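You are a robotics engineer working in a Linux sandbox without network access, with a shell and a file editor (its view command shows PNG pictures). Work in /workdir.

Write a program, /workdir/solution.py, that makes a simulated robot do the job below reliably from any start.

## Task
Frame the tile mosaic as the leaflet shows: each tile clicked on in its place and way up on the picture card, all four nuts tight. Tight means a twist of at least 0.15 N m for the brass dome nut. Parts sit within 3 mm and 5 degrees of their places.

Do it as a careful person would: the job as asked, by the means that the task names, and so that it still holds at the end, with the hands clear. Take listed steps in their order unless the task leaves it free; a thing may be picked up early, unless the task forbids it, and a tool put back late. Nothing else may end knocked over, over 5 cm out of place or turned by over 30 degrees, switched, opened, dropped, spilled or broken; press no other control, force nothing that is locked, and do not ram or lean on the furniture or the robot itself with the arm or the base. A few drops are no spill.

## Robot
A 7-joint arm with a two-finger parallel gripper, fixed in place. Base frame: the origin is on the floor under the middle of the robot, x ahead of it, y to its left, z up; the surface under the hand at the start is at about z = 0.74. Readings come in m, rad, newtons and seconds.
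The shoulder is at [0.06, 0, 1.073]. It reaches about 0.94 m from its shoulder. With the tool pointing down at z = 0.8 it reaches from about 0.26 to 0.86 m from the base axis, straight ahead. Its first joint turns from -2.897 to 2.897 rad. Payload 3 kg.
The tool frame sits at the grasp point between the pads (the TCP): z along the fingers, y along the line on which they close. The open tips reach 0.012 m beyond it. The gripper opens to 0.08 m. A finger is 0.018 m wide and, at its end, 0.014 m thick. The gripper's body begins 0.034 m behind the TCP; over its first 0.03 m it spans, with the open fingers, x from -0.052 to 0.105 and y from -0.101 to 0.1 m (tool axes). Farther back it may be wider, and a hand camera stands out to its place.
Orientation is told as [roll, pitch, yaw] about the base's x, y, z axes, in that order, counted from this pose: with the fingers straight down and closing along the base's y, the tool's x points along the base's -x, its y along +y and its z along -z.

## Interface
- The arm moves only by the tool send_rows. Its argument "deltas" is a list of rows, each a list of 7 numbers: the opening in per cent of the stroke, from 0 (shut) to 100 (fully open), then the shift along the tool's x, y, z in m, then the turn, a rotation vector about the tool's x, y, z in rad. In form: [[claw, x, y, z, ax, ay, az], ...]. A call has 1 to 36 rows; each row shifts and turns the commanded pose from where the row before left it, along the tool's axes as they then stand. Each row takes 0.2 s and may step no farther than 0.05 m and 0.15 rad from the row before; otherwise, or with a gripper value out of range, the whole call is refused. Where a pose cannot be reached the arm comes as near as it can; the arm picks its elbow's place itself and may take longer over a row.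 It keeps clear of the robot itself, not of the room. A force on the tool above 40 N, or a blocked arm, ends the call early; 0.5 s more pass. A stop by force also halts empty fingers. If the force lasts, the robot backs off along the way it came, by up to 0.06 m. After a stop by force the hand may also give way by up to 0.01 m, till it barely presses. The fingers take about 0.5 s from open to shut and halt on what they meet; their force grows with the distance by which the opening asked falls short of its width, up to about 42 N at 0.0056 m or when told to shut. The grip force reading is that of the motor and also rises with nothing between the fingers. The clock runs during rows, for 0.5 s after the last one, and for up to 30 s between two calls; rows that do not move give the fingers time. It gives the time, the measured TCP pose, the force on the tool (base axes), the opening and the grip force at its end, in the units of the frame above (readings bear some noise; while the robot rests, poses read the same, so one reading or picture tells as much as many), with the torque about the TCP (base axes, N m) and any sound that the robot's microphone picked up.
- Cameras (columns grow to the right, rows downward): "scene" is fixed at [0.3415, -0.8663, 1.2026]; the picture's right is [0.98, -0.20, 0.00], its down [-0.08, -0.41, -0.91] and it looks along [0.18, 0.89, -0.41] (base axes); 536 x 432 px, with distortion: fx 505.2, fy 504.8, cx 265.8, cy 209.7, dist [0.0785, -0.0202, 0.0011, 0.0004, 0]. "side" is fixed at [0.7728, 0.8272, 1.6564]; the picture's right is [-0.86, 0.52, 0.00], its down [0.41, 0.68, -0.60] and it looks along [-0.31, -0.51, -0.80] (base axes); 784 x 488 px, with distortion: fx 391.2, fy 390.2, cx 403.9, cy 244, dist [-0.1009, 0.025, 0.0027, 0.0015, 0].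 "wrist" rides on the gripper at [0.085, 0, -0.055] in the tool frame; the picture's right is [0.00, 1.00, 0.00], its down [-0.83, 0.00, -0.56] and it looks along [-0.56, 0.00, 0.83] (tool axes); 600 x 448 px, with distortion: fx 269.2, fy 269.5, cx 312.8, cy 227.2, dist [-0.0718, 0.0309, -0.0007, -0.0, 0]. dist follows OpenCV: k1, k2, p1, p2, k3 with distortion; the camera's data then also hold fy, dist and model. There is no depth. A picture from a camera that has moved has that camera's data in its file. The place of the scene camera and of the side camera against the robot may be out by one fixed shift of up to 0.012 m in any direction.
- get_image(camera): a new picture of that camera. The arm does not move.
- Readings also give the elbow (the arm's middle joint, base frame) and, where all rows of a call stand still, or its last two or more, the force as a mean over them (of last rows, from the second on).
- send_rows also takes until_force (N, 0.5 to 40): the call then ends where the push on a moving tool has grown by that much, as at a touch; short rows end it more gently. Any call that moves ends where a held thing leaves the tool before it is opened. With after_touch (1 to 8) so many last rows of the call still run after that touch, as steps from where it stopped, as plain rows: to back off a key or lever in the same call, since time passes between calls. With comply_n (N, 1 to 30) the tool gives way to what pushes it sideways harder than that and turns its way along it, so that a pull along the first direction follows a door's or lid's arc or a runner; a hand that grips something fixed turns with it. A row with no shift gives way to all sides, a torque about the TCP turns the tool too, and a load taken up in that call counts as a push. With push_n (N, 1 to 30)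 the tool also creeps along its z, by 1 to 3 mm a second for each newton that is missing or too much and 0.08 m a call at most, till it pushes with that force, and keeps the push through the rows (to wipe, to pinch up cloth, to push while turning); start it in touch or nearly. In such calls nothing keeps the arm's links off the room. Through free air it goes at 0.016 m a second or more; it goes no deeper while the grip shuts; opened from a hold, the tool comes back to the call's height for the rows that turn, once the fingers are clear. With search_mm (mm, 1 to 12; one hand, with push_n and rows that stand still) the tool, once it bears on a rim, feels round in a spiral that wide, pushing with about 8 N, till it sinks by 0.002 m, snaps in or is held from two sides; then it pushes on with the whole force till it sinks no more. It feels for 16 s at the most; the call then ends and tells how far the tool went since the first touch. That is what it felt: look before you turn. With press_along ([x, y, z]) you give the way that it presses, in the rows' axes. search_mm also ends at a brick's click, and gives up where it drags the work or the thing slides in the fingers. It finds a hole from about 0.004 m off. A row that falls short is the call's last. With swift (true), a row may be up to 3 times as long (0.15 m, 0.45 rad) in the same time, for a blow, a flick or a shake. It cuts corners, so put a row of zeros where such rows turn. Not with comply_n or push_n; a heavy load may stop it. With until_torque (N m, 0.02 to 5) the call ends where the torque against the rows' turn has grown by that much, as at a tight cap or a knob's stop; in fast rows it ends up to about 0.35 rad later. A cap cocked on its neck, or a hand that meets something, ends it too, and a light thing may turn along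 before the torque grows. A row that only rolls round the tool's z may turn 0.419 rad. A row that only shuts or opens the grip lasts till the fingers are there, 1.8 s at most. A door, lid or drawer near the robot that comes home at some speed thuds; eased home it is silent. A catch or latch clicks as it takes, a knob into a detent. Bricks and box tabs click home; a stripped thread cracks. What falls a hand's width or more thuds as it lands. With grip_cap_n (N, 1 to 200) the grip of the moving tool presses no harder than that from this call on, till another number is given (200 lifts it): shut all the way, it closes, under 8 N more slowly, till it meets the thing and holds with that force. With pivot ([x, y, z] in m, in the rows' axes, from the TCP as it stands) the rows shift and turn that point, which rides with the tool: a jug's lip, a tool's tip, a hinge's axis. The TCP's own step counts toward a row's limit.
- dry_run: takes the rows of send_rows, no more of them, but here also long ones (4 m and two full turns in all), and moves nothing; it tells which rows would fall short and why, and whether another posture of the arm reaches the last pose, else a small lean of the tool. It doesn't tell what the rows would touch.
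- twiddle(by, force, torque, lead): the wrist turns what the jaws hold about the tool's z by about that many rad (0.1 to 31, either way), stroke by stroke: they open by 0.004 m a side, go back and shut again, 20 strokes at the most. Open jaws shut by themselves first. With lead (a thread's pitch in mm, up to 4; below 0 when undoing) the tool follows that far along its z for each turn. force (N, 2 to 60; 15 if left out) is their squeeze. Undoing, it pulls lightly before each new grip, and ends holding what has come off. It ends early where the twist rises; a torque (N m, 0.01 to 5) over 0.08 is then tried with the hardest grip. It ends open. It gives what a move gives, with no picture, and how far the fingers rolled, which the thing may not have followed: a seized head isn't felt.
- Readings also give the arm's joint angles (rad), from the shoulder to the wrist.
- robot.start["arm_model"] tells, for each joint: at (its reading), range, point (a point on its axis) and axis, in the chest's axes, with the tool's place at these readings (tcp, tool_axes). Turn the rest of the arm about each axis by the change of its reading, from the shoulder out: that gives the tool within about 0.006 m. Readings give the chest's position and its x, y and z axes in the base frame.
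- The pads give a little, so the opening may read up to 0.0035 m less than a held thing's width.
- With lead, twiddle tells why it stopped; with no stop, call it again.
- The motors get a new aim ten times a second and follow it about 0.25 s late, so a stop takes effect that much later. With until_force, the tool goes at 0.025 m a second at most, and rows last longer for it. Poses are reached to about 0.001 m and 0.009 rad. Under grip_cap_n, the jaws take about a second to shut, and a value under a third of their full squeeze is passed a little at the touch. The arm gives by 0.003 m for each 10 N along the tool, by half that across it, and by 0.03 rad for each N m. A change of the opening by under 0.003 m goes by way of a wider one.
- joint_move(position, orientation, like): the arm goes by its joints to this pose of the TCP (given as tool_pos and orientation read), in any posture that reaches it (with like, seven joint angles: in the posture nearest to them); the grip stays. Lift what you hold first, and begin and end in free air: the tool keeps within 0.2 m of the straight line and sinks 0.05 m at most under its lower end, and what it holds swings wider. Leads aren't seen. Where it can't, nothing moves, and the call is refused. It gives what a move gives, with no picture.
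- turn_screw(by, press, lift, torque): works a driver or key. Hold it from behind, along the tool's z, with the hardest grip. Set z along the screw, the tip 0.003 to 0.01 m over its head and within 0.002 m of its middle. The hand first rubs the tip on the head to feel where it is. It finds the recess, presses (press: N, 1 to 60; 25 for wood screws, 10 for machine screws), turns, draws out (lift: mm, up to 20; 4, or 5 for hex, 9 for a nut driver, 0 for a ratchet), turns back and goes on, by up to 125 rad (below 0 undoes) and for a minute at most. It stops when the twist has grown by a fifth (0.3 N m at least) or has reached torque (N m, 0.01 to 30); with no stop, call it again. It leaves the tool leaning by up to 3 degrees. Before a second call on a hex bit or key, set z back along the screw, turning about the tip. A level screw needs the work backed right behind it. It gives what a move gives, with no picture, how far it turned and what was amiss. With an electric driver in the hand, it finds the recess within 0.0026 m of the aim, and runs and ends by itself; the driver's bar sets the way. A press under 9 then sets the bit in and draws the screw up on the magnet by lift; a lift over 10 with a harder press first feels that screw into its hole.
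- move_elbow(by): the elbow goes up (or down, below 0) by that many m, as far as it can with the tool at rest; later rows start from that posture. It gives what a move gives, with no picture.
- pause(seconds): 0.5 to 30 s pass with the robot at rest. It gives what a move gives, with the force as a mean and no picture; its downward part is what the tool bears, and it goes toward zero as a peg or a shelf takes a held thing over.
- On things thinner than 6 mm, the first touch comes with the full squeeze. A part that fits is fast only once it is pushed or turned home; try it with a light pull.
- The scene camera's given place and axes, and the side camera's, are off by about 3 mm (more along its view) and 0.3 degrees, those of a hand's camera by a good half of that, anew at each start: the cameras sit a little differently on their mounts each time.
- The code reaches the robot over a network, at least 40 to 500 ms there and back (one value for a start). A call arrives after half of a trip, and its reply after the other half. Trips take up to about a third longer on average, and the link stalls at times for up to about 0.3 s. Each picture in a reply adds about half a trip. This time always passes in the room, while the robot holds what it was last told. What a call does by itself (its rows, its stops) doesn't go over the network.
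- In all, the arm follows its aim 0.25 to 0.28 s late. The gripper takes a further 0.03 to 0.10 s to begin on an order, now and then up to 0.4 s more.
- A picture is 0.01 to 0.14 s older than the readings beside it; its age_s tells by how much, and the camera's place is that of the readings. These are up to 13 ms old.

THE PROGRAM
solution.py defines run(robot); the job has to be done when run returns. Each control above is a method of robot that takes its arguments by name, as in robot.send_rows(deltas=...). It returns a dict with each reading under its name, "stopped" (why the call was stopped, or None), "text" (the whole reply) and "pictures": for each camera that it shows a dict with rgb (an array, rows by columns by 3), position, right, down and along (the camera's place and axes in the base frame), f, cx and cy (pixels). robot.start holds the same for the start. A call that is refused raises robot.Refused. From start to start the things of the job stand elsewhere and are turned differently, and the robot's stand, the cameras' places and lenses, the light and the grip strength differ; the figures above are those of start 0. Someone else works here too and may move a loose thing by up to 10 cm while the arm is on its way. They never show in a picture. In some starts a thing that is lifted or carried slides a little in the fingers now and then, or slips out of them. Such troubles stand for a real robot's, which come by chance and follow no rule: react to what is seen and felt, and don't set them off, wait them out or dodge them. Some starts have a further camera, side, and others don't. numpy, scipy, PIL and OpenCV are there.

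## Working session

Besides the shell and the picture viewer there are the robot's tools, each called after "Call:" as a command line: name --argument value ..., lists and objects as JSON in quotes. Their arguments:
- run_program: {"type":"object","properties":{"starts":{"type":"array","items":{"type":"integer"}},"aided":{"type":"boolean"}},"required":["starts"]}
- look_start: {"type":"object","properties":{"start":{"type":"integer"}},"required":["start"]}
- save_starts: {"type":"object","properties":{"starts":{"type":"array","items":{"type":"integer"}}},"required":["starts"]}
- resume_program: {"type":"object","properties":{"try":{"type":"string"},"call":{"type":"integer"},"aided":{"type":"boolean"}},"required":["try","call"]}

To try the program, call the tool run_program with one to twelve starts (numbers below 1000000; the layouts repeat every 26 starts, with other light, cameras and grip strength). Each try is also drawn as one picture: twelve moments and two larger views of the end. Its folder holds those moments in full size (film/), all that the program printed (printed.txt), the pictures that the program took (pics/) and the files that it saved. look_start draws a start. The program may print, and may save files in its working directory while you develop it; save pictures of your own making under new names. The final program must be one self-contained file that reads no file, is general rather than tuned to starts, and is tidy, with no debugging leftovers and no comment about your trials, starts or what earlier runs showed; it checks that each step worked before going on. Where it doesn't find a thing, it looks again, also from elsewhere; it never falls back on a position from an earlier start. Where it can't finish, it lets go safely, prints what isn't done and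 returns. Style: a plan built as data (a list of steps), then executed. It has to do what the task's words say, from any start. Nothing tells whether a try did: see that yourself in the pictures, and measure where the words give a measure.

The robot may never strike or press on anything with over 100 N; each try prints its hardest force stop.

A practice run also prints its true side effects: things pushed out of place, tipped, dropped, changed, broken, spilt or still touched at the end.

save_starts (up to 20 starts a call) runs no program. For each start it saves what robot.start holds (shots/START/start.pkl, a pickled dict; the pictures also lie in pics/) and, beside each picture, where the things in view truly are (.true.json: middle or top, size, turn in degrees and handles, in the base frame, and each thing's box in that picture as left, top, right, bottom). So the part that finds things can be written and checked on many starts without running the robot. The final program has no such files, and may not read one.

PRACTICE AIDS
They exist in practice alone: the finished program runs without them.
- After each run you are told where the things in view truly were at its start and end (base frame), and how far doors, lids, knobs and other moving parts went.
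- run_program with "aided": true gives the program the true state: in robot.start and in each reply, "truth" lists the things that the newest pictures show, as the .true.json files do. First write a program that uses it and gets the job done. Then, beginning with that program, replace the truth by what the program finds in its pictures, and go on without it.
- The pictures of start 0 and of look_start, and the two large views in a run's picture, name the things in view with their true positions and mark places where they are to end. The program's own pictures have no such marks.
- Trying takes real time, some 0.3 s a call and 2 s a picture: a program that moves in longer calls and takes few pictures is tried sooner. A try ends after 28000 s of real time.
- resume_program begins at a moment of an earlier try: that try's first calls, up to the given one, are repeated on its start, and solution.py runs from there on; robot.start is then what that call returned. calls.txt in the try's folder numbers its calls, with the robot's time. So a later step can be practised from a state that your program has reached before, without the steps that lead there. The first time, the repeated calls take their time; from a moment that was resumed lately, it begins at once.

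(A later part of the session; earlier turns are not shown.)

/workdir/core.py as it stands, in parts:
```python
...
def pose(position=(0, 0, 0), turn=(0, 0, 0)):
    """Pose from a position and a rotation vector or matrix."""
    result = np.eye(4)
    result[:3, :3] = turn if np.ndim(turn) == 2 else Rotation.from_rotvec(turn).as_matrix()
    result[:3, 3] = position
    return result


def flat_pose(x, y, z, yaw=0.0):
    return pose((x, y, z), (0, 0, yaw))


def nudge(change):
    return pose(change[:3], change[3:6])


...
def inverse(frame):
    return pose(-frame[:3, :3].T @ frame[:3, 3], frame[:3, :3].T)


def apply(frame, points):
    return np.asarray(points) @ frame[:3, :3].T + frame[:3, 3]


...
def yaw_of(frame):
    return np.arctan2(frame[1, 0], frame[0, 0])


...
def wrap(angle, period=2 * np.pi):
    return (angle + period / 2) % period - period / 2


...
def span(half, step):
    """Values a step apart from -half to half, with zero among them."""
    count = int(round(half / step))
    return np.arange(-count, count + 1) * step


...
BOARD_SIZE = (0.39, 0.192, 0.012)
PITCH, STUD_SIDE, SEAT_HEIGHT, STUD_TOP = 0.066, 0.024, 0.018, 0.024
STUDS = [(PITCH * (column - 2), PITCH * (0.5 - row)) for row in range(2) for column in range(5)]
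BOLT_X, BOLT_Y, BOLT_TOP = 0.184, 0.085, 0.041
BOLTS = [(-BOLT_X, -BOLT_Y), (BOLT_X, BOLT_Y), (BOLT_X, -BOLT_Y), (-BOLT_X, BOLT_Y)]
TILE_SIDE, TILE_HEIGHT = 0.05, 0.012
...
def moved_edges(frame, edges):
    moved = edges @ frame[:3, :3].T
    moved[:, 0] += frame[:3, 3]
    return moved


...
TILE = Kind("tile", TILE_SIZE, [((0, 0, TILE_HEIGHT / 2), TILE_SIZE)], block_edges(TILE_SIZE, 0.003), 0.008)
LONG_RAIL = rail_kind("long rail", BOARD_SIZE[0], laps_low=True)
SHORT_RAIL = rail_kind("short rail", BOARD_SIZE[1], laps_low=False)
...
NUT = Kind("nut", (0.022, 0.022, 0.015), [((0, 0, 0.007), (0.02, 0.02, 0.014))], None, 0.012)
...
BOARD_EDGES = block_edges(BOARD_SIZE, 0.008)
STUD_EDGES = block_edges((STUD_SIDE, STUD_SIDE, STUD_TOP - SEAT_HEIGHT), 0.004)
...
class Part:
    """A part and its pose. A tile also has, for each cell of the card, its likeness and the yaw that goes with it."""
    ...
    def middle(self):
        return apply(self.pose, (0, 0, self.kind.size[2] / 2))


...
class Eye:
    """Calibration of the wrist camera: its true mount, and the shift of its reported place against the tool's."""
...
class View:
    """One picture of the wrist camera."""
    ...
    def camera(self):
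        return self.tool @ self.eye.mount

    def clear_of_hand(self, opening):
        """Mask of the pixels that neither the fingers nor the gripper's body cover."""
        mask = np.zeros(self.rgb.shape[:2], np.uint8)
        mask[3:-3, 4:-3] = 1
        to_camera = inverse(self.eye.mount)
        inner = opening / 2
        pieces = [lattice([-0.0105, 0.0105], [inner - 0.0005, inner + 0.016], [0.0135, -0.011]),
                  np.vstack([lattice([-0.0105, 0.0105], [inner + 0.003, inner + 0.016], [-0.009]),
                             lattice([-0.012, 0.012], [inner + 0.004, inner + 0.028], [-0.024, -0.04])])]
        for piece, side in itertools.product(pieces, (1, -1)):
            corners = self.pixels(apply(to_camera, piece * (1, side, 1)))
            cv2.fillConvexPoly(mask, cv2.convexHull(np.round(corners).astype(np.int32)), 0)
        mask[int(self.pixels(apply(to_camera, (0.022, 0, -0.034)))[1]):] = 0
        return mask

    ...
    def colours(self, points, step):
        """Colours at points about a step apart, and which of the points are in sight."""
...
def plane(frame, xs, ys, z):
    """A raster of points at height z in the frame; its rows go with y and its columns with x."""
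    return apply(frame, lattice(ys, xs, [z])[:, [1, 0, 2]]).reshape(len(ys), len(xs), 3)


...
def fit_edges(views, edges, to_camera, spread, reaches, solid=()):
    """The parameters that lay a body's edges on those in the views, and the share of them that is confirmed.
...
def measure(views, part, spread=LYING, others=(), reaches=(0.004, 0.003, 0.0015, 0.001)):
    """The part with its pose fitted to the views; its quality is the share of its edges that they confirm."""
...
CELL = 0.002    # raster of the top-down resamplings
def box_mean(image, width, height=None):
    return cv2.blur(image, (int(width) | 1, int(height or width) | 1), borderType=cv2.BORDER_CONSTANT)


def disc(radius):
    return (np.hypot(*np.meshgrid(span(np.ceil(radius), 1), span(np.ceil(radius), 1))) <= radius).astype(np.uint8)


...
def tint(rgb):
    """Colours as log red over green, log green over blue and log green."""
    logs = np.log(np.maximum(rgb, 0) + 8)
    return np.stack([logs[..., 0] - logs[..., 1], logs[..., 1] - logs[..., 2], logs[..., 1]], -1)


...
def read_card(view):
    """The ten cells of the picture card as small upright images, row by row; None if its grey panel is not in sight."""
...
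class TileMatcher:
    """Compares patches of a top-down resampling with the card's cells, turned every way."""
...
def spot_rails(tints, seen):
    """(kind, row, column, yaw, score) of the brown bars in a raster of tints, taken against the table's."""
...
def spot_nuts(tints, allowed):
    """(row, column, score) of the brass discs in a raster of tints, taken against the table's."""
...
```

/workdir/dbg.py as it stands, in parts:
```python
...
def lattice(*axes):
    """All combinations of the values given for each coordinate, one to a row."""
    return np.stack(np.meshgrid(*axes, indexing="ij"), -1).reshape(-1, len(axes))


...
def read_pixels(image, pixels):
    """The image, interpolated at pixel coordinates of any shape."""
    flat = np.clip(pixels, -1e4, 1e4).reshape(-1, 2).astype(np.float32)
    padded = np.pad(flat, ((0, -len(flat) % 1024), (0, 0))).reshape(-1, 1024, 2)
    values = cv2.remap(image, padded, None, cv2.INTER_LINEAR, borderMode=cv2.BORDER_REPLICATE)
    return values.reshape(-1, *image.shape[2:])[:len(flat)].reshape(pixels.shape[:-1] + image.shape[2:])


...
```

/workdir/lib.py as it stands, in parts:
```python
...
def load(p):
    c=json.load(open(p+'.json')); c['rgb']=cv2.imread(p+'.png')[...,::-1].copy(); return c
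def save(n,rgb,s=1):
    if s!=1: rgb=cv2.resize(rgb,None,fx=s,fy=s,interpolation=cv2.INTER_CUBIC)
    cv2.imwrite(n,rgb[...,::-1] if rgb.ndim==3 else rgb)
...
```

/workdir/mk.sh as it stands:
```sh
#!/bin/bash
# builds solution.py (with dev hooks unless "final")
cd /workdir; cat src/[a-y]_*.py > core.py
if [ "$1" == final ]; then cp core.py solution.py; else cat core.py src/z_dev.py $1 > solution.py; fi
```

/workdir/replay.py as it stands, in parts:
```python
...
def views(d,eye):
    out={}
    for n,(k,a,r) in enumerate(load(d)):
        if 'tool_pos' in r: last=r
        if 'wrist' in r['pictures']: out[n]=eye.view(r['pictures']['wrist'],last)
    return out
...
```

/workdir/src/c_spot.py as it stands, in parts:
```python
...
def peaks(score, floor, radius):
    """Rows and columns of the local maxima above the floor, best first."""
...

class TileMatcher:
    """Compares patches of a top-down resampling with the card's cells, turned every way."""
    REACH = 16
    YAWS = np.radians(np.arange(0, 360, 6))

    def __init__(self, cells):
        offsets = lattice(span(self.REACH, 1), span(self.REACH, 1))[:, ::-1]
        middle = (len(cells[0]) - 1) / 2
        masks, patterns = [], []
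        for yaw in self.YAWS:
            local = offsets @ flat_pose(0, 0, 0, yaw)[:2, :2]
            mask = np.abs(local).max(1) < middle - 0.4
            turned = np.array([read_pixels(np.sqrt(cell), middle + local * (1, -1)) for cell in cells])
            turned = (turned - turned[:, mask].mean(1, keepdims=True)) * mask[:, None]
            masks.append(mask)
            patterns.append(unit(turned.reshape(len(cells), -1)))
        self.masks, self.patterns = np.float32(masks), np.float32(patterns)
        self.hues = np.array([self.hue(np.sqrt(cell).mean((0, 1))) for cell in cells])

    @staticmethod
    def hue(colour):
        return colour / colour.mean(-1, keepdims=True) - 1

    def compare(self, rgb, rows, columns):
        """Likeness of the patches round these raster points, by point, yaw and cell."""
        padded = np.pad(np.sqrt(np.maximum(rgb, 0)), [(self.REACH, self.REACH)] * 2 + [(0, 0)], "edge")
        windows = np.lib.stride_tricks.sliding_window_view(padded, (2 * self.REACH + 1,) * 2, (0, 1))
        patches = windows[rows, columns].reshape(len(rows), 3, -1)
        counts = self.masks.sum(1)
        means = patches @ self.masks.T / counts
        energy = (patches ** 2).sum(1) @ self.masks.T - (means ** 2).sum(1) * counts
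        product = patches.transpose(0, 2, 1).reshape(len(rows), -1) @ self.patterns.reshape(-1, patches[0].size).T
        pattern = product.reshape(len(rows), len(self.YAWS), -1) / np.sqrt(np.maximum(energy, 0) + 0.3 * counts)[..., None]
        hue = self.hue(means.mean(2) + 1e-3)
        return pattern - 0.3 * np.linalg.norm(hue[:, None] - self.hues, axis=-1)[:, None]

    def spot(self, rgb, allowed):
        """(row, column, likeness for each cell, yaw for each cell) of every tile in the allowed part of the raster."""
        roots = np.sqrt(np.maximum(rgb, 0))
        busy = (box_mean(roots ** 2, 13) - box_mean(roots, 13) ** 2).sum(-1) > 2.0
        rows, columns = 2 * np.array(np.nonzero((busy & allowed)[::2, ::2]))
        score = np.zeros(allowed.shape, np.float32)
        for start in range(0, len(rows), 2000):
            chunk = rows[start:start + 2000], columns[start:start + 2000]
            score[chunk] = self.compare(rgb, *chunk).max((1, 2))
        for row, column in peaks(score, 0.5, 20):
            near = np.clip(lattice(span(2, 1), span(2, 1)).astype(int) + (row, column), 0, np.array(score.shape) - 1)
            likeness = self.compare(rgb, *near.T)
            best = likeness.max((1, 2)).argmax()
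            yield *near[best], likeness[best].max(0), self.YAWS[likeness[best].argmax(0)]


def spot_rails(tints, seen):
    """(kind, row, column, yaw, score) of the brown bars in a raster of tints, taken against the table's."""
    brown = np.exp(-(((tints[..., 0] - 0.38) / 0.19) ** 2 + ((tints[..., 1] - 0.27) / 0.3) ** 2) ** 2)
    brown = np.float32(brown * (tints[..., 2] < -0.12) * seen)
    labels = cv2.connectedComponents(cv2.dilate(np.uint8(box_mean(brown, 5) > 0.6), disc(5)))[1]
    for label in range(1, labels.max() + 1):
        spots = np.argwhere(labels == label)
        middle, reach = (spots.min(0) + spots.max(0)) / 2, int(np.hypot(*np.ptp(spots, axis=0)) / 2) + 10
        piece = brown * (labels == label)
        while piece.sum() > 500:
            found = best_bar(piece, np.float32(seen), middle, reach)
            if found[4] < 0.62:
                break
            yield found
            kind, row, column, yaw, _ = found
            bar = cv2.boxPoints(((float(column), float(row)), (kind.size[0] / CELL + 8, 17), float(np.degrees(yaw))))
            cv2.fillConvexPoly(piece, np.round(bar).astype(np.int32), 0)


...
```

View /workdir/v/a.png

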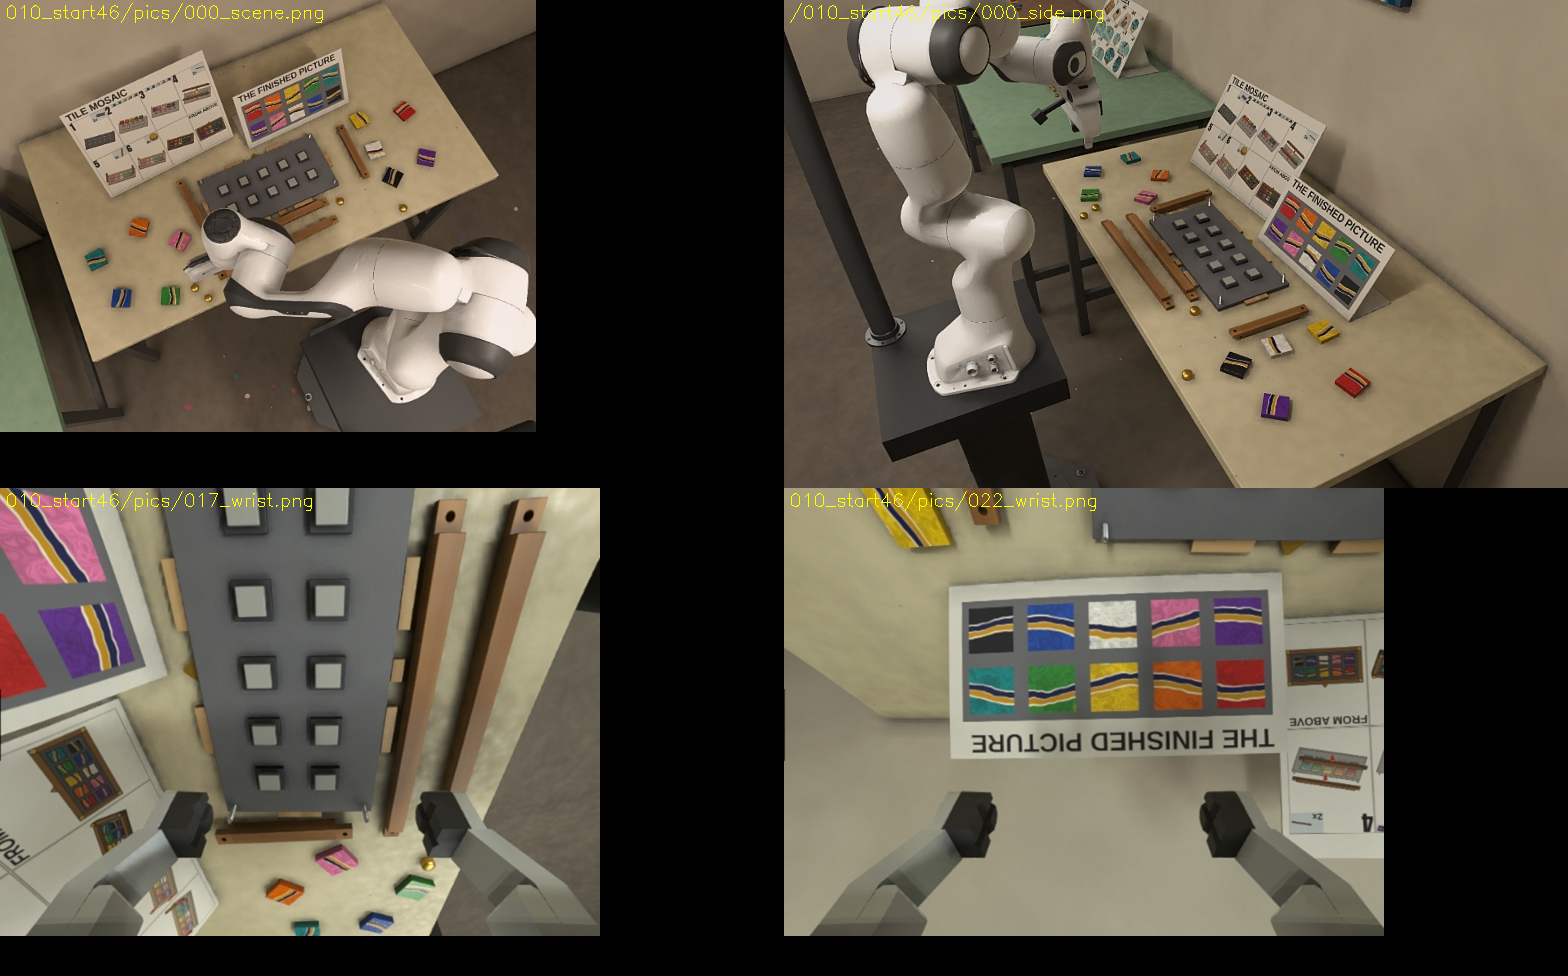

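```bash
cd /workdir
cat > src/e_bench.py <<'EOF'
# ---------------------------------------------------------------- the work place

class Bench:
    """What is known of the table: the board, the parts on and beside it, the bare places and the stands behind."""
    XS, YS = span(0.72, CELL), span(0.4, CELL)
    STAND_SLOPE, STAND_HEIGHT = 0.44, 0.29

    def __init__(self, board):
        self.frame = flat_pose(*board[:3, 3], yaw_of(board))    # stays as it is; its y points away from the robot
        self.board = board
        self.fitted = {}                                        # place -> part, in the board's frame
        self.loose = []
        self.matcher = None
        self.bare = np.zeros((len(self.YS), len(self.XS)), bool)
        self.stand_foot = np.full(len(self.XS), 0.125)

    def board_solid(self):
        """The board with all that is on it, in its own frame."""
        blocks = [((0, 0, BOARD_SIZE[2] / 2), BOARD_SIZE)]
        blocks += [((x, y, STUD_TOP / 2), (STUD_SIDE, STUD_SIDE, STUD_TOP)) for x, y in STUDS]
        blocks += [((x, y, BOLT_TOP / 2), (0.006, 0.006, BOLT_TOP)) for x, y in BOLTS]
        return ([(pose(centre), np.array(size) / 2) for centre, size in blocks]
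                + [block for part in self.fitted.values() for block in part.solid()])

    def solid(self, without=None):
        """All that a finger might meet, but for the table and the stands."""
        cleats = (pose((0, 0, 0.005)), np.array([BOARD_SIZE[0] / 2 + 0.014, BOARD_SIZE[1] / 2 + 0.014, 0.005]))
        return ([(self.board @ frame, half) for frame, half in [cleats, *self.board_solid()]]
                + [block for part in self.loose if part is not without for block in part.solid()])

    def board_edges(self):
        tiles = {place.cell: part for place, part in self.fitted.items() if place.kind is TILE}
        return np.vstack([BOARD_EDGES] + [moved_edges(tiles[cell].pose, TILE.edges) if cell in tiles
                                          else moved_edges(pose((x, y, SEAT_HEIGHT)), STUD_EDGES)
                                          for cell, (x, y) in enumerate(STUDS)])

    def measure_board(self, views, spread=(0.002, 0.002, 0.0002, 0, 0, 0.01), reaches=(0.003, 0.0015, 0.001), held=()):
        """Fit the board anew, for it has play in its jig; returns the share of its edges that the views confirm."""
        solid = self.board_solid() + [(inverse(self.board) @ frame, half) for part in held for frame, half in part.solid()]
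        change, support = fit_edges(views, self.board_edges(), lambda x, view: inverse(view.camera) @ self.board @ nudge(x),
                                    spread, reaches, solid)
        if support > 0.4:
            self.board = self.board @ nudge(change)
        return support

    def stand_clearance(self, points):
        """How far the points stay in front of the leaflet and the card, which lean away from the board."""
        x, y, z = apply(inverse(self.frame), points).T
        gap = np.interp(x, self.XS, self.stand_foot) + self.STAND_SLOPE * z - y
        return np.maximum(gap, z - self.STAND_HEIGHT).min()

    def resample(self, view, height):
        """The view laid on a level raster: colours, tints against the table's, and what is in sight."""
        rgb, seen = view.colours(plane(self.frame, self.XS, self.YS, height), CELL)
        x, y = np.meshgrid(np.abs(self.XS), self.YS)
        table = seen & (x < 0.55) & (y > -0.24) & (y < 0.125) & ((x > 0.215) | (y < -0.115))
        tints = tint(rgb)
        return rgb, tints - np.median(tints[table] if table.any() else tints[seen], axis=0), seen

    def map_table(self, views):
        """Note where the table shows bare, and where the stands rise from it."""
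        for view in views:
            _, tints, seen = self.resample(view, 0)
            self.bare |= seen & (np.abs(box_mean(tints, 3) - (0, 0.03, -0.1)) < (0.08, 0.12, 0.35)).all(-1)
        covered = np.uint8(box_mean(np.float32(~self.bare), 5) > 0.6) * (self.YS > 0.12)[:, None]
        covered = cv2.morphologyEx(covered, cv2.MORPH_CLOSE, np.ones((5, 5), np.uint8))
        stands = cv2.morphologyEx(covered, cv2.MORPH_OPEN, np.ones((39, 21), np.uint8))
        foot = np.where(stands.any(0), self.YS[stands.argmax(0)], self.YS[-1])
        on_table = self.bare[(self.YS > -0.2) & (self.YS < 0.12)].mean(0) > 0.1
        self.stand_foot = cv2.erode(np.where(on_table, foot, self.YS[-1])[None], np.ones((1, 15), np.uint8))[0]

    def spot_parts(self, view):
        """Rough poses of the parts that the view shows, as if they lay on the table."""
        rgb, tints, seen = self.resample(view, TILE_HEIGHT)
        seen = seen & (self.YS[:, None] < self.stand_foot)
        eye = apply(inverse(self.frame), view.camera[:3, 3])

        def lying(kind, row, column, yaw, height, *looks):
            spot = np.array([self.XS[0] + CELL * column, self.YS[0] + CELL * row, TILE_HEIGHT])
            x, y, _ = eye + (spot - eye) * (eye[2] - height) / (eye[2] - TILE_HEIGHT)
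            return Part(kind, self.frame @ flat_pose(x, y, 0, yaw), *looks)

        found = [lying(TILE, row, column, yaws[likeness.argmax()], TILE_HEIGHT, likeness.max(), likeness)
                 for row, column, likeness, yaws in self.matcher.spot(rgb, cv2.erode(np.uint8(seen), disc(11)) > 0)]
        found += [lying(kind, row, column, yaw, 0.012, score) for kind, row, column, yaw, score in spot_rails(tints, seen)]
        found += [lying(NUT, row, column, 0, 0.008, score)
                  for row, column, score in spot_nuts(tints, cv2.erode(np.uint8(seen), disc(6)))]
        return found


EOF
./mk.sh; cat > t5.py <<'EOF'
from core import *
import lib,glob,pickle,time,replay,json,sys
np.set_printoptions(precision=2,suppress=True,linewidth=200)
cal=pickle.load(open('cal.pkl','rb')); ims=[]
for d,(b,m) in list(cal.items())[int(sys.argv[1]):int(sys.argv[2])]:
    eye=Eye(); eye.mount=m; V=list(replay.views(d,eye).values()); t=time.time()
    B=Bench(b); B.matcher=TileMatcher(read_card(V[-1])); B.map_table(V[-7:])
    im=np.zeros(B.bare.shape+(3,),np.float32); n=np.zeros(B.bare.shape+(1,))+1e-6
    for v in V[-7:-4]:
        rgb,_,seen=B.resample(v,.012); im+=rgb*seen[...,None]; n+=seen[...,None]
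    im=np.uint8(im/n); im[~B.bare]=im[~B.bare]*.75
    for c,y in enumerate(B.stand_foot): im[int(round((y-B.YS[0])/CELL)),c]=(255,0,0)
    cnt=[]
    for v in V[-7:-4]:
        P=B.spot_parts(v); cnt.append([sum(p.kind is k for p in P) for k in (TILE,LONG_RAIL,SHORT_RAIL,NUT)])
        for p in P:
            q=measure([v],p,reaches=(.006,.004,.002,.001))
            s=np.array(p.kind.size)/2; c=(apply(inverse(B.frame)@q.pose,[(-s[0],-s[1],0),(s[0],-s[1],0),(s[0],s[1],0),(-s[0],s[1],0)])[:,:2]-(B.XS[0],B.YS[0]))/CELL
            cv2.polylines(im,[np.int32(c.round())],True,(0,255,0) if q.quality>.4 else (255,0,255))
    print(d[-2:],cnt,round(time.time()-t,1))
    ims.append(im[::-1][30:370,30:-30])
lib.save('v/a.png',np.vstack([np.hstack(ims[i:i+2]) for i in range(0,len(ims),2)]).astype(np.uint8))
EOF
python t5.py 0 6
```

```text
28 [[60, 0, 1, 4], [87, 0, 1, 5], [43, 0, 1, 3]] 8.7
29 [[60, 0, 1, 2], [80, 0, 1, 3], [31, 0, 1, 4]] 7.5
30 [[52, 0, 1, 3], [74, 0, 2, 4], [34, 0, 1, 4]] 7.9
31 [[59, 0, 1, 3], [84, 0, 1, 4], [29, 0, 1, 1]] 7.5
33 [[54, 0, 1, 3], [74, 0, 1, 4], [30, 0, 1, 1]] 7.7
35 [[46, 0, 1, 2], [79, 0, 0, 6], [43, 0, 1, 5]] 7.3
```

View /workdir/v/a.png

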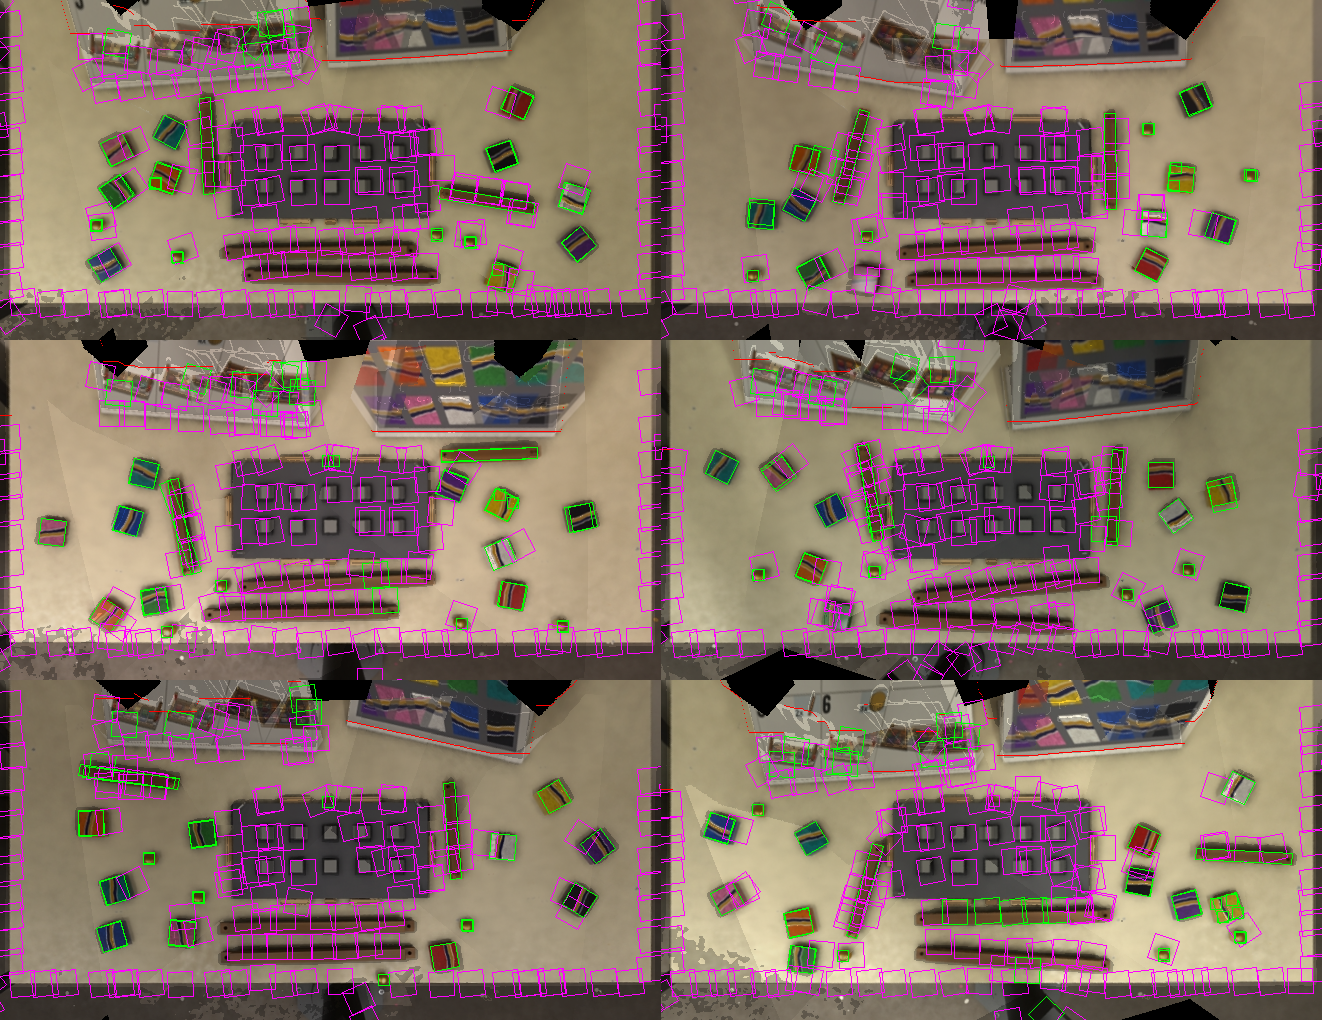

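```bash
cd /workdir && python - <<'EOF'
import json,glob
f=sorted(glob.glob('shots/2/*true.json')+glob.glob('shots/2/pics/*true.json')); print(f); j=json.load(open(f[0])); print(str(j)[:500])
EOF
cat > truth.py <<'EOF'
import json,glob,numpy as np
def truth(start):
    out=[]
    for f in glob.glob(f'shots/{start%26}/**/*true.json',recursive=True):
        j=json.load(open(f)); j=j if isinstance(j,list) else j.get('things',j)
        for t in j:
            p=np.array(t['middle'])
            if not any(np.linalg.norm(p-q[1])<.002 for q in out): out.append((t.get('name',t.get('what')),p,np.radians(t.get('turn',t.get('turn_deg',0)))))
    return out
NAMES='red orange yellow green teal purple pink white blue black'.split()
EOF
```

```text
['shots/2/pics/000_scene.true.json', 'shots/2/pics/000_side.true.json', 'shots/2/pics/000_wrist.true.json']
{'time_s': 0.0, 'things': [{'name': 'long frame rail', 'centre': [0.348, -0.236, 0.75], 'size': [0.39, 0.022, 0.02], 'yaw': -136.0, 'tilt': 0, 'foot_top_z': [0.74, 0.76], 'box': [178, 259, 327, 319]}, {'name': 'short frame rail', 'centre': [0.721, -0.231, 0.75], 'size': [0.192, 0.022, 0.02], 'yaw': -42.0, 'tilt': 0, 'foot_top_z': [0.74, 0.76], 'box': [174, 134, 205, 200]}, {'name': 'long frame rail', 'centre': [0.413, -0.24, 0.75], 'size': [0.39, 0.022, 0.02], 'yaw': -134.0, 'tilt': 0, 'foot_top
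```

```bash
cd /workdir && sed -i "s/t\['middle'\]/t['centre']/; s/t.get('turn',t.get('turn_deg',0))/t['yaw']/" truth.py && cat > t6.py <<'EOF'
from core import *
import lib,glob,pickle,time,replay,json,sys
from truth import *
np.set_printoptions(precision=2,suppress=True,linewidth=200)
cal=pickle.load(open('cal.pkl','rb')); S={k:[] for k in ('table','paper','rail','nut','nutring','true','false','cleat')}
for d,(b,m) in list(cal.items()):
    eye=Eye(); eye.mount=m; V=list(replay.views(d,eye).values()); T=truth(int(d[-2:]))
    B=Bench(b); B.matcher=TileMatcher(read_card(V[-1])); B.stand_foot[:]=.2; B.stand_foot[np.abs(B.XS)<.45]=.13
    def rc(p): q=apply(inverse(B.frame),p); return int(round((q[1]-B.YS[0])/CELL)),int(round((q[0]-B.XS[0])/CELL))
    for v in V[-7:-4]:
        rgb,tn,seen=B.resample(v,.012); tn=box_mean(tn,3)
        for n,p,y in T:
            r,c=rc(p)
            if not seen[r-8:r+8,c-8:c+8].all(): continue
            if 'rail' in n: S['rail'].append(tn[r,c])
            if 'nut' in n: S['nut'].append(np.median(tn[r-3:r+4,c-3:c+4].reshape(-1,3),0))
        for x,y in ((-.58,0),(.58,0),(-.58,-.25),(.58,-.25),(-.58,.2),(.58,.2),(-.15,.122),(.15,.122),(0,-.265)):
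            r,c=rc(apply(B.frame,(x,y,0)))
            if seen[r,c]: S['table'].append(tn[r,c])
        r,c=rc(apply(B.frame,(-.25,.25,0))); w=tn[r-15:r+15,c-40:c+40][seen[r-15:r+15,c-40:c+40]]
        if len(w)>500: S['paper'].append(np.median(w,0))
        for p in B.spot_parts(v):
            if p.kind is not TILE: continue
            near=[(n,y) for n,q,y in T if 'tile' in n and np.linalg.norm(q-p.middle())<.012]
            q=measure([v],p,reaches=(.006,.004,.002,.001)) if p.quality>.55 or near else None
            k=p.likeness.argmax()
            if near:
                ok=near[0][0].split()[0]==NAMES[k]; dy=wrap(yaw_of(p.pose)-near[0][1])
                S['true'].append((p.quality,q.quality,p.quality-np.sort(p.likeness)[-2],ok,abs(dy)))
                if not ok or abs(dy)>.2 or p.quality<.7: print(d[-2:],near[0][0],NAMES[k],round(dy,2),round(p.quality,2),round(q.quality,2))
            elif q and k<8: S['false'].append((p.quality,q.quality,p.quality+.5*q.quality))
for k,v in S.items():
    if v: print(k,len(v)); print(np.percentile(np.array(v,float),[0,3,50,97,100],axis=0).T)
EOF
python t6.py
```

```text
29 teal poured tile teal -0.05 0.65 0.78
31 yellow poured tile yellow -0.11 0.65 0.63
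41 white poured tile pink -0.29 0.71 0.42
table 128
[[-0.04 -0.02  0.    0.02  0.09]
 [-0.09 -0.05  0.01  0.03  0.13]
 [-1.1  -0.77 -0.01  0.24  0.32]]
paper 24
[[-0.04 -0.04 -0.02  0.06  0.09]
 [-0.14 -0.13 -0.11 -0.04 -0.02]
 [-0.9  -0.7  -0.17  0.18  0.21]]
rail 63
[[ 0.2   0.22  0.27  0.3   0.31]
 [ 0.08  0.12  0.25  0.33  0.37]
 [-0.8  -0.75 -0.59 -0.34 -0.26]]
nut 76
[[ 0.04  0.07  0.17  0.2   0.21]
 [ 0.39  0.46  0.67  0.77  0.78]
 [-0.58 -0.54 -0.3   0.05  0.16]]
true 152
[[0.65 0.79 0.9  0.97 0.97]
 [0.42 0.61 0.91 1.   1.  ]
 [0.19 0.29 0.56 0.72 0.76]
 [0.   1.   1.   1.   1.  ]
 [0.   0.   0.03 0.05 0.29]]
false 1129
[[0.55 0.55 0.61 0.79 0.83]
 [0.   0.   0.14 0.41 0.66]
 [0.55 0.56 0.69 0.95 1.06]]
```

```bash
cd /workdir && python - <<'EOF'
s=open('src/c_spot.py').read()
a=s.index("class TileMatcher"); b=s.index("def spot_rails")
s=s[:a]+'''class TileMatcher:
    """Compares patches of a top-down resampling with the card's cells, turned every way."""
    REACH = 16
    YAWS = np.radians(np.arange(0, 360, 6))
    HUE_SHARE = 0.45    # how much of a patch's mean colour counts beside its pattern

    def __init__(self, cells):
        offsets = lattice(span(self.REACH, 1), span(self.REACH, 1))[:, ::-1]
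        middle = (len(cells[0]) - 1) / 2
        masks, patterns = [], []
        for yaw in self.YAWS:
            local = offsets @ flat_pose(0, 0, 0, yaw)[:2, :2]
            mask = np.abs(local).max(1) < middle - 0.4
            turned = np.array([read_pixels(np.sqrt(cell), middle + local * (1, -1)) for cell in cells])
            means = turned[:, mask].mean(1, keepdims=True)
            masks.append(mask)
            patterns.append(((turned - means) * mask[:, None]).reshape(len(cells), -1))
        self.masks, self.patterns = np.float32(masks), np.float32(patterns)
        self.counts = self.masks.sum(1)
        self.hues = self.hue(np.array([np.sqrt(cell).mean((0, 1)) for cell in cells]))
        self.norms = np.sqrt((self.patterns ** 2).sum(2) / self.counts[:, None] + (self.hues ** 2).sum(1))

    def hue(self, colour):
        return self.HUE_SHARE * (colour - colour.mean(-1, keepdims=True))

    def compare(self, rgb, rows, columns):
        """Likeness, up to 1, of the patches round these raster points, by point, yaw and cell."""
        padded = np.pad(np.sqrt(np.maximum(rgb, 0)), [(self.REACH, self.REACH)] * 2 + [(0, 0)], "edge")
        windows = np.lib.stride_tricks.sliding_window_view(padded, (2 * self.REACH + 1,) * 2, (0, 1))
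        patches = windows[rows, columns].reshape(len(rows), 3, -1)
        means = (patches @ self.masks.T / self.counts).transpose(0, 2, 1)
        variance = (patches ** 2).sum(1) @ self.masks.T / self.counts - (means ** 2).sum(2)
        product = patches.transpose(0, 2, 1).reshape(len(rows), -1) @ self.patterns.reshape(-1, patches[0].size).T
        product = product.reshape(len(rows), len(self.YAWS), -1) / self.counts[:, None] + self.hue(means) @ self.hues.T
        norms = np.sqrt(np.maximum(variance, 0) + (self.hue(means) ** 2).sum(2) + 0.3)
        return product / norms[..., None] / self.norms

    def spot(self, rgb, allowed):
        """(row, column, likeness for each cell, yaw for each cell) of every tile in the allowed part of the raster."""
        roots = np.sqrt(np.maximum(rgb, 0))
        busy = (box_mean(roots ** 2, 13) - box_mean(roots, 13) ** 2).sum(-1) > 1.0
        rows, columns = 2 * np.array(np.nonzero((busy & allowed)[::2, ::2]))
        score = np.zeros(allowed.shape, np.float32)
        for start in range(0, len(rows), 2000):
            chunk = rows[start:start + 2000], columns[start:start + 2000]
            score[chunk] = self.compare(rgb, *chunk).max((1, 2))
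        for row, column in peaks(score, 0.55, 18):
            near = np.clip(lattice(span(2, 1), span(2, 1)).astype(int) + (row, column), 0, np.array(score.shape) - 1)
            likeness = self.compare(rgb, *near.T)
            best = likeness.max((1, 2)).argmax()
            yield *near[best], likeness[best].max(0), self.YAWS[likeness[best].argmax(0)]


'''+s[b:]
s=s.replace("((tints[..., 0] - 0.38) / 0.19) ** 2 + ((tints[..., 1] - 0.27) / 0.3) ** 2","((tints[..., 0] - 0.29) / 0.19) ** 2 + ((tints[..., 1] - 0.25) / 0.3) ** 2")
open('src/c_spot.py','w').write(s)
s=open('src/e_bench.py').read()
s=s.replace("(0, 0.03, -0.1)) < (0.08, 0.12, 0.35))","(0, 0.05, -0.1)) < (0.07, 0.1, 0.5))")
open('src/e_bench.py','w').write(s)
EOF
./mk.sh; python t6.py | tail -16; sed -i 's/        for p in P:/        for p in P:\n            if p.kind is TILE and p.quality<.75: continue/' t5.py; python t5.py 6 12
```

```text
 [ 0.08  0.12  0.25  0.33  0.37]
 [-0.8  -0.75 -0.59 -0.34 -0.26]]
nut 76
[[ 0.04  0.07  0.17  0.2   0.21]
 [ 0.39  0.46  0.67  0.77  0.78]
 [-0.58 -0.54 -0.3   0.05  0.16]]
true 154
[[0.67 0.82 0.93 0.97 0.97]
 [0.4  0.61 0.92 1.   1.  ]
 [0.14 0.2  0.47 0.65 0.7 ]
 [0.   1.   1.   1.   1.  ]
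 [0.   0.   0.03 0.06 0.29]]
false 1425
[[0.55 0.56 0.62 0.81 0.84]
 [0.   0.   0.17 0.44 0.66]
 [0.55 0.57 0.71 0.98 1.09]]
37 [[42, 0, 1, 4], [77, 2, 1, 5], [32, 0, 1, 4]] 7.2
40 [[41, 0, 1, 3], [70, 2, 1, 5], [40, 0, 1, 4]] 7.8
41 [[57, 0, 1, 2], [82, 2, 1, 4], [37, 0, 1, 2]] 7.5
44 [[41, 0, 1, 1], [69, 2, 1, 7], [33, 0, 1, 3]] 7.9
46 [[42, 0, 1, 1], [55, 2, 1, 4], [34, 0, 1, 3]] 7.3
49 [[48, 0, 1, 2], [75, 2, 1, 4], [47, 0, 2, 5]] 7.8
```

View /workdir/v/a.png

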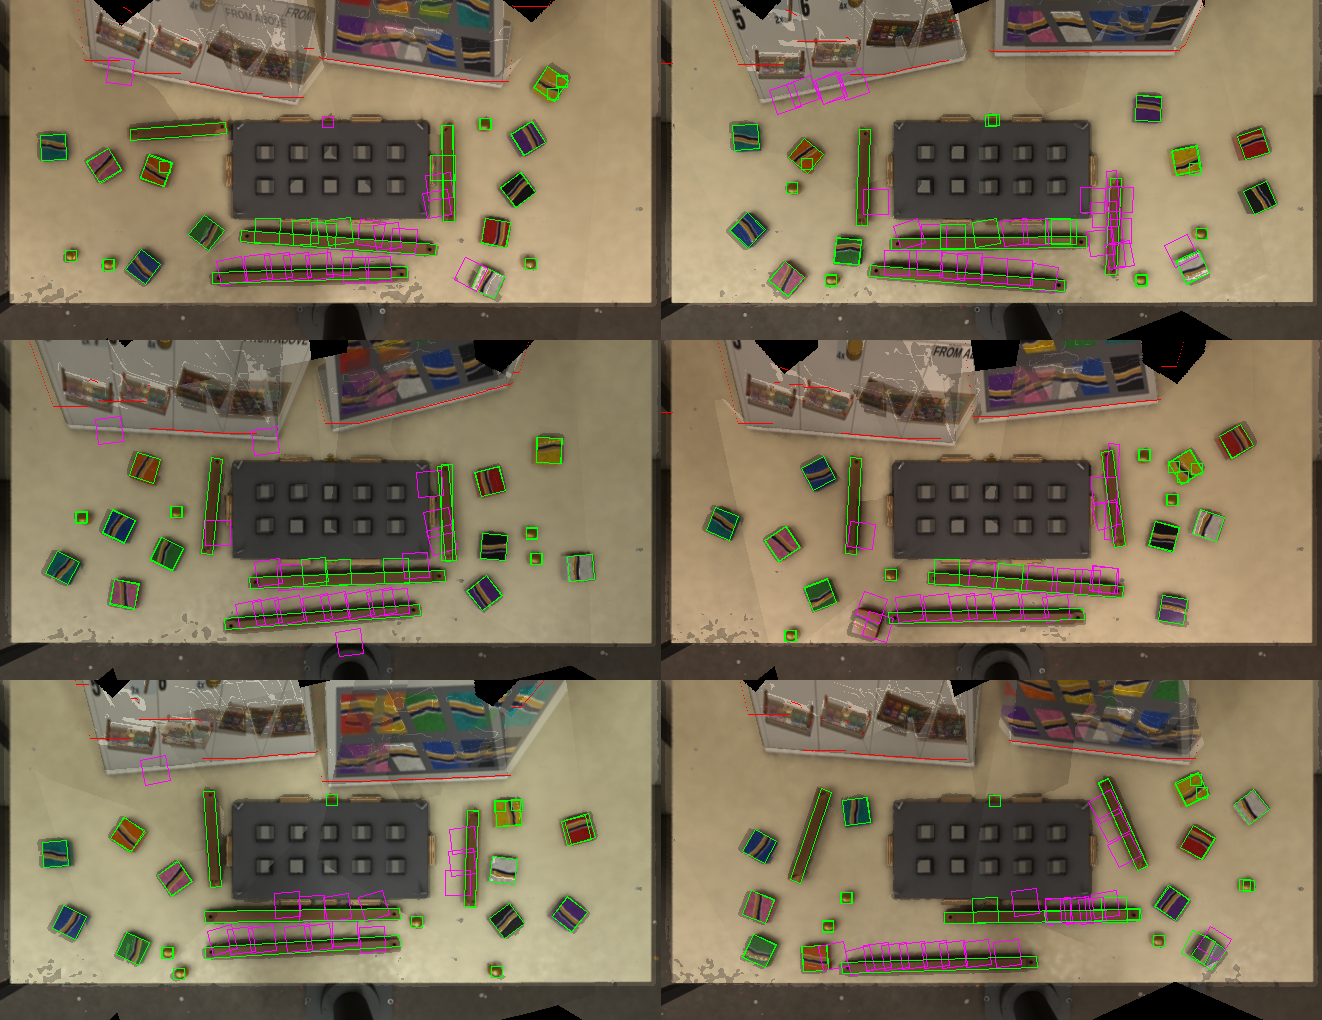

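```bash
cd /workdir && python - <<'EOF'
s=open('src/b_view.py').read()
a=s.index("        inner = opening / 2"); b=s.index("        for piece, side in")
s=s[:a]+'''        inner = opening / 2 + 0.0015
        pieces = [lattice([-0.009, 0.009], [inner, inner + 0.0135], [0.0125, -0.011]),
                  np.vstack([lattice([-0.0105, 0.0105], [inner + 0.002, inner + 0.016], [-0.009]),
                             lattice([-0.012, 0.012], [inner + 0.003, inner + 0.028], [-0.024, -0.04])])]
'''+s[b:]
s=s.replace("(0.022, 0, -0.034)","(0.019, 0, -0.034)")
open('src/b_view.py','w').write(s)
EOF
./mk.sh; cat > t1.py <<'EOF'
from core import *
import lib
def V(p,w):
    c=lib.load(p); return View(Eye(),c,w)
ims=[]
for p,w in (('runs/004_start0/pics/035_wrist',.08),('runs/005_start0/pics/017_wrist',.049),('runs/006_start0/pics/209_wrist',.0207)):
    v=V(p,w); im=cv2.resize(v.rgb,None,fx=2,fy=2); cs=cv2.findContours(cv2.resize(v.clear,None,fx=2,fy=2),cv2.RETR_LIST,1)[0]; cv2.drawContours(im,cs,-1,(255,0,0),1); ims.append(im[448:,:720] if w>.07 else im[448:,300:900])
lib.save('v/a.png',np.hstack(ims).astype(np.uint8))
EOF
python t1.py; grep -n -i -B2 -A2 "rolled" runs/006_start0/*.txt | cut -c1-330 | head -20
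```

```text
runs/006_start0/log.txt-121-above t 214.3 p [0.541, -0.0342, 0.8026] e [2.2 0.  4.8] [-2 -3  0] F [-2.9, -0.5, 12.3] M [-0.04, 0.09, -0.03] w 0.0208 g 42.0  
runs/006_start0/log.txt-122-push t 231.3 p [0.5406, -0.0322, 0.8028] e [-0.4  2.   0.2] [ -3  10 -18] F [-1.5, -1.7, 6.9] M [-0.06, 0.05, -0.01] w 0.0208 g 42.4  {'the tool went since the first touch': [-0.0003, 0.0023, 0.0002]}
runs/006_start0/log.txt:123:tw t 253.6 p [0.5411, -0.0362, 0.7971] e [ 0.5 -4.  -5.7] [  3   1 541] F [0.8, -0.2, -0.4] M [-0.01, -0.02, -0.01] w 0.0 g 0.0 the grip shut on nothing {'fingers rolled': 2.618, 'strokes': 2}
runs/006_start0/log.txt:124:tw t 255.8 p [0.5411, -0.0362, 0.7971] e [0. 0. 0.] [0 0 0] F [0.3, -0.8, 0.0] M [0.01, -0.02, -0.03] w 0.0 g 0.0 the jaws are shut, and hold nothing {'fingers rolled': 0.0, 'strokes': 0}
runs/006_start0/log.txt:125:tw t 258.1 p [0.5411, -0.0362, 0.7971] e [0. 0. 0.] [0 0 0] F [0.2, 0.1, -1.0] M [-0.02, 0.0, -0.02] w 0.0 g 0.0 the jaws are shut, and hold nothing {'fingers rolled': 0.0, 'strokes': 0}
runs/006_start0/log.txt-126-grip t 259.3 p [0.5411, -0.0362, 0.7971] e [0. 0. 0.] [0 0 0] F [-0.5, -0.1, -0.4] M [0.01, 0.0, 0.02] w 0.0401 g 0.0  
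runs/006_start0/log.txt-127-- t 260.4 p [0.5387, -0.037, 0.8562] e [-2.4 -0.8 -0.9] [0 0 0] F [-0.1, 0.0, -0.5] M [-0.02, -0.01, 0.01] w 0.0401 g 0.1  
--
runs/006_start0/log.txt-139-above t 276.6 p [0.7092, -0.0347, 0.7983] e [ 0.5 -0.9 -0.1] [ 0 -2  0] F [-0.5, -0.8, 0.8] M [0.02, 0.0, 0.01] w 0.0207 g 41.6  
runs/006_start0/log.txt-140-push t 284.2 p [0.7075, -0.0353, 0.7934] e [-1.7 -0.6 -4.9] [ 0 -5  2] F [1.5, -0.3, 0.6] M [0.0, 0.01, -0.02] w 0.0207 g 41.9 stopped in row 3: it sank and bears again, or is held from two sides; the commanded pose is now the measured o {'the tool went since the first touch': [-0.0021, -0.001, 0.0]}
runs/006_start0/log.txt:141:tw t 345.4 p [0.7078, -0.0358, 0.7904] e [ 0.3 -0.5 -3. ] [    8    -2 -2302] F [-0.1, 0.9, 0.0] M [0.01, 0.01, -0.03] w 0.0329 g 0.2  {'fingers rolled': 17.977, 'strokes': 7}
runs/006_start0/log.txt:142:tw t 414.4 p [0.7089, -0.0357, 0.7896] e [ 1.1  0.1 -0.8] [  -1    7 1641] F [-0.1, -0.2, 0.0] M [-0.02, 0.03, 0.01] w 0.034 g 0.0 the twist at the wrist rose to the torque asked for {'fingers rolled': 14.032, 'strokes': 7}
runs/006_start0/log.txt:143:tw t 477.5 p [0.7081, -0.0351, 0.7897] e [-0.8  0.6  0.1] [   6    2 2902] F [0.0, 0.3, -0.1] M [0.0, 0.04, 0.0] w 0.0339 g 0.1 the twist at the wrist rose to the torque asked for {'fingers rolled': 7.557, 'strokes': 8}
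runs/006_start0/log.txt-144-grip t 478.7 p [0.7081, -0.0351, 0.7897] e [0. 0. 0.] [0 0 0] F [-0.9, -0.1, 1.0] M [0.0, -0.03, 0.04] w 0.0397 g 0.0  
runs/006_start0/log.txt-145-- t 479.7 p [0.7068, -0.0348, 0.8494] e [-1.3  0.3 -0.3] [0 0 0] F [-0.5, -0.2, -1.2] M [0.03, 0.01, 0.01] w 0.0397 g 0.0  
```

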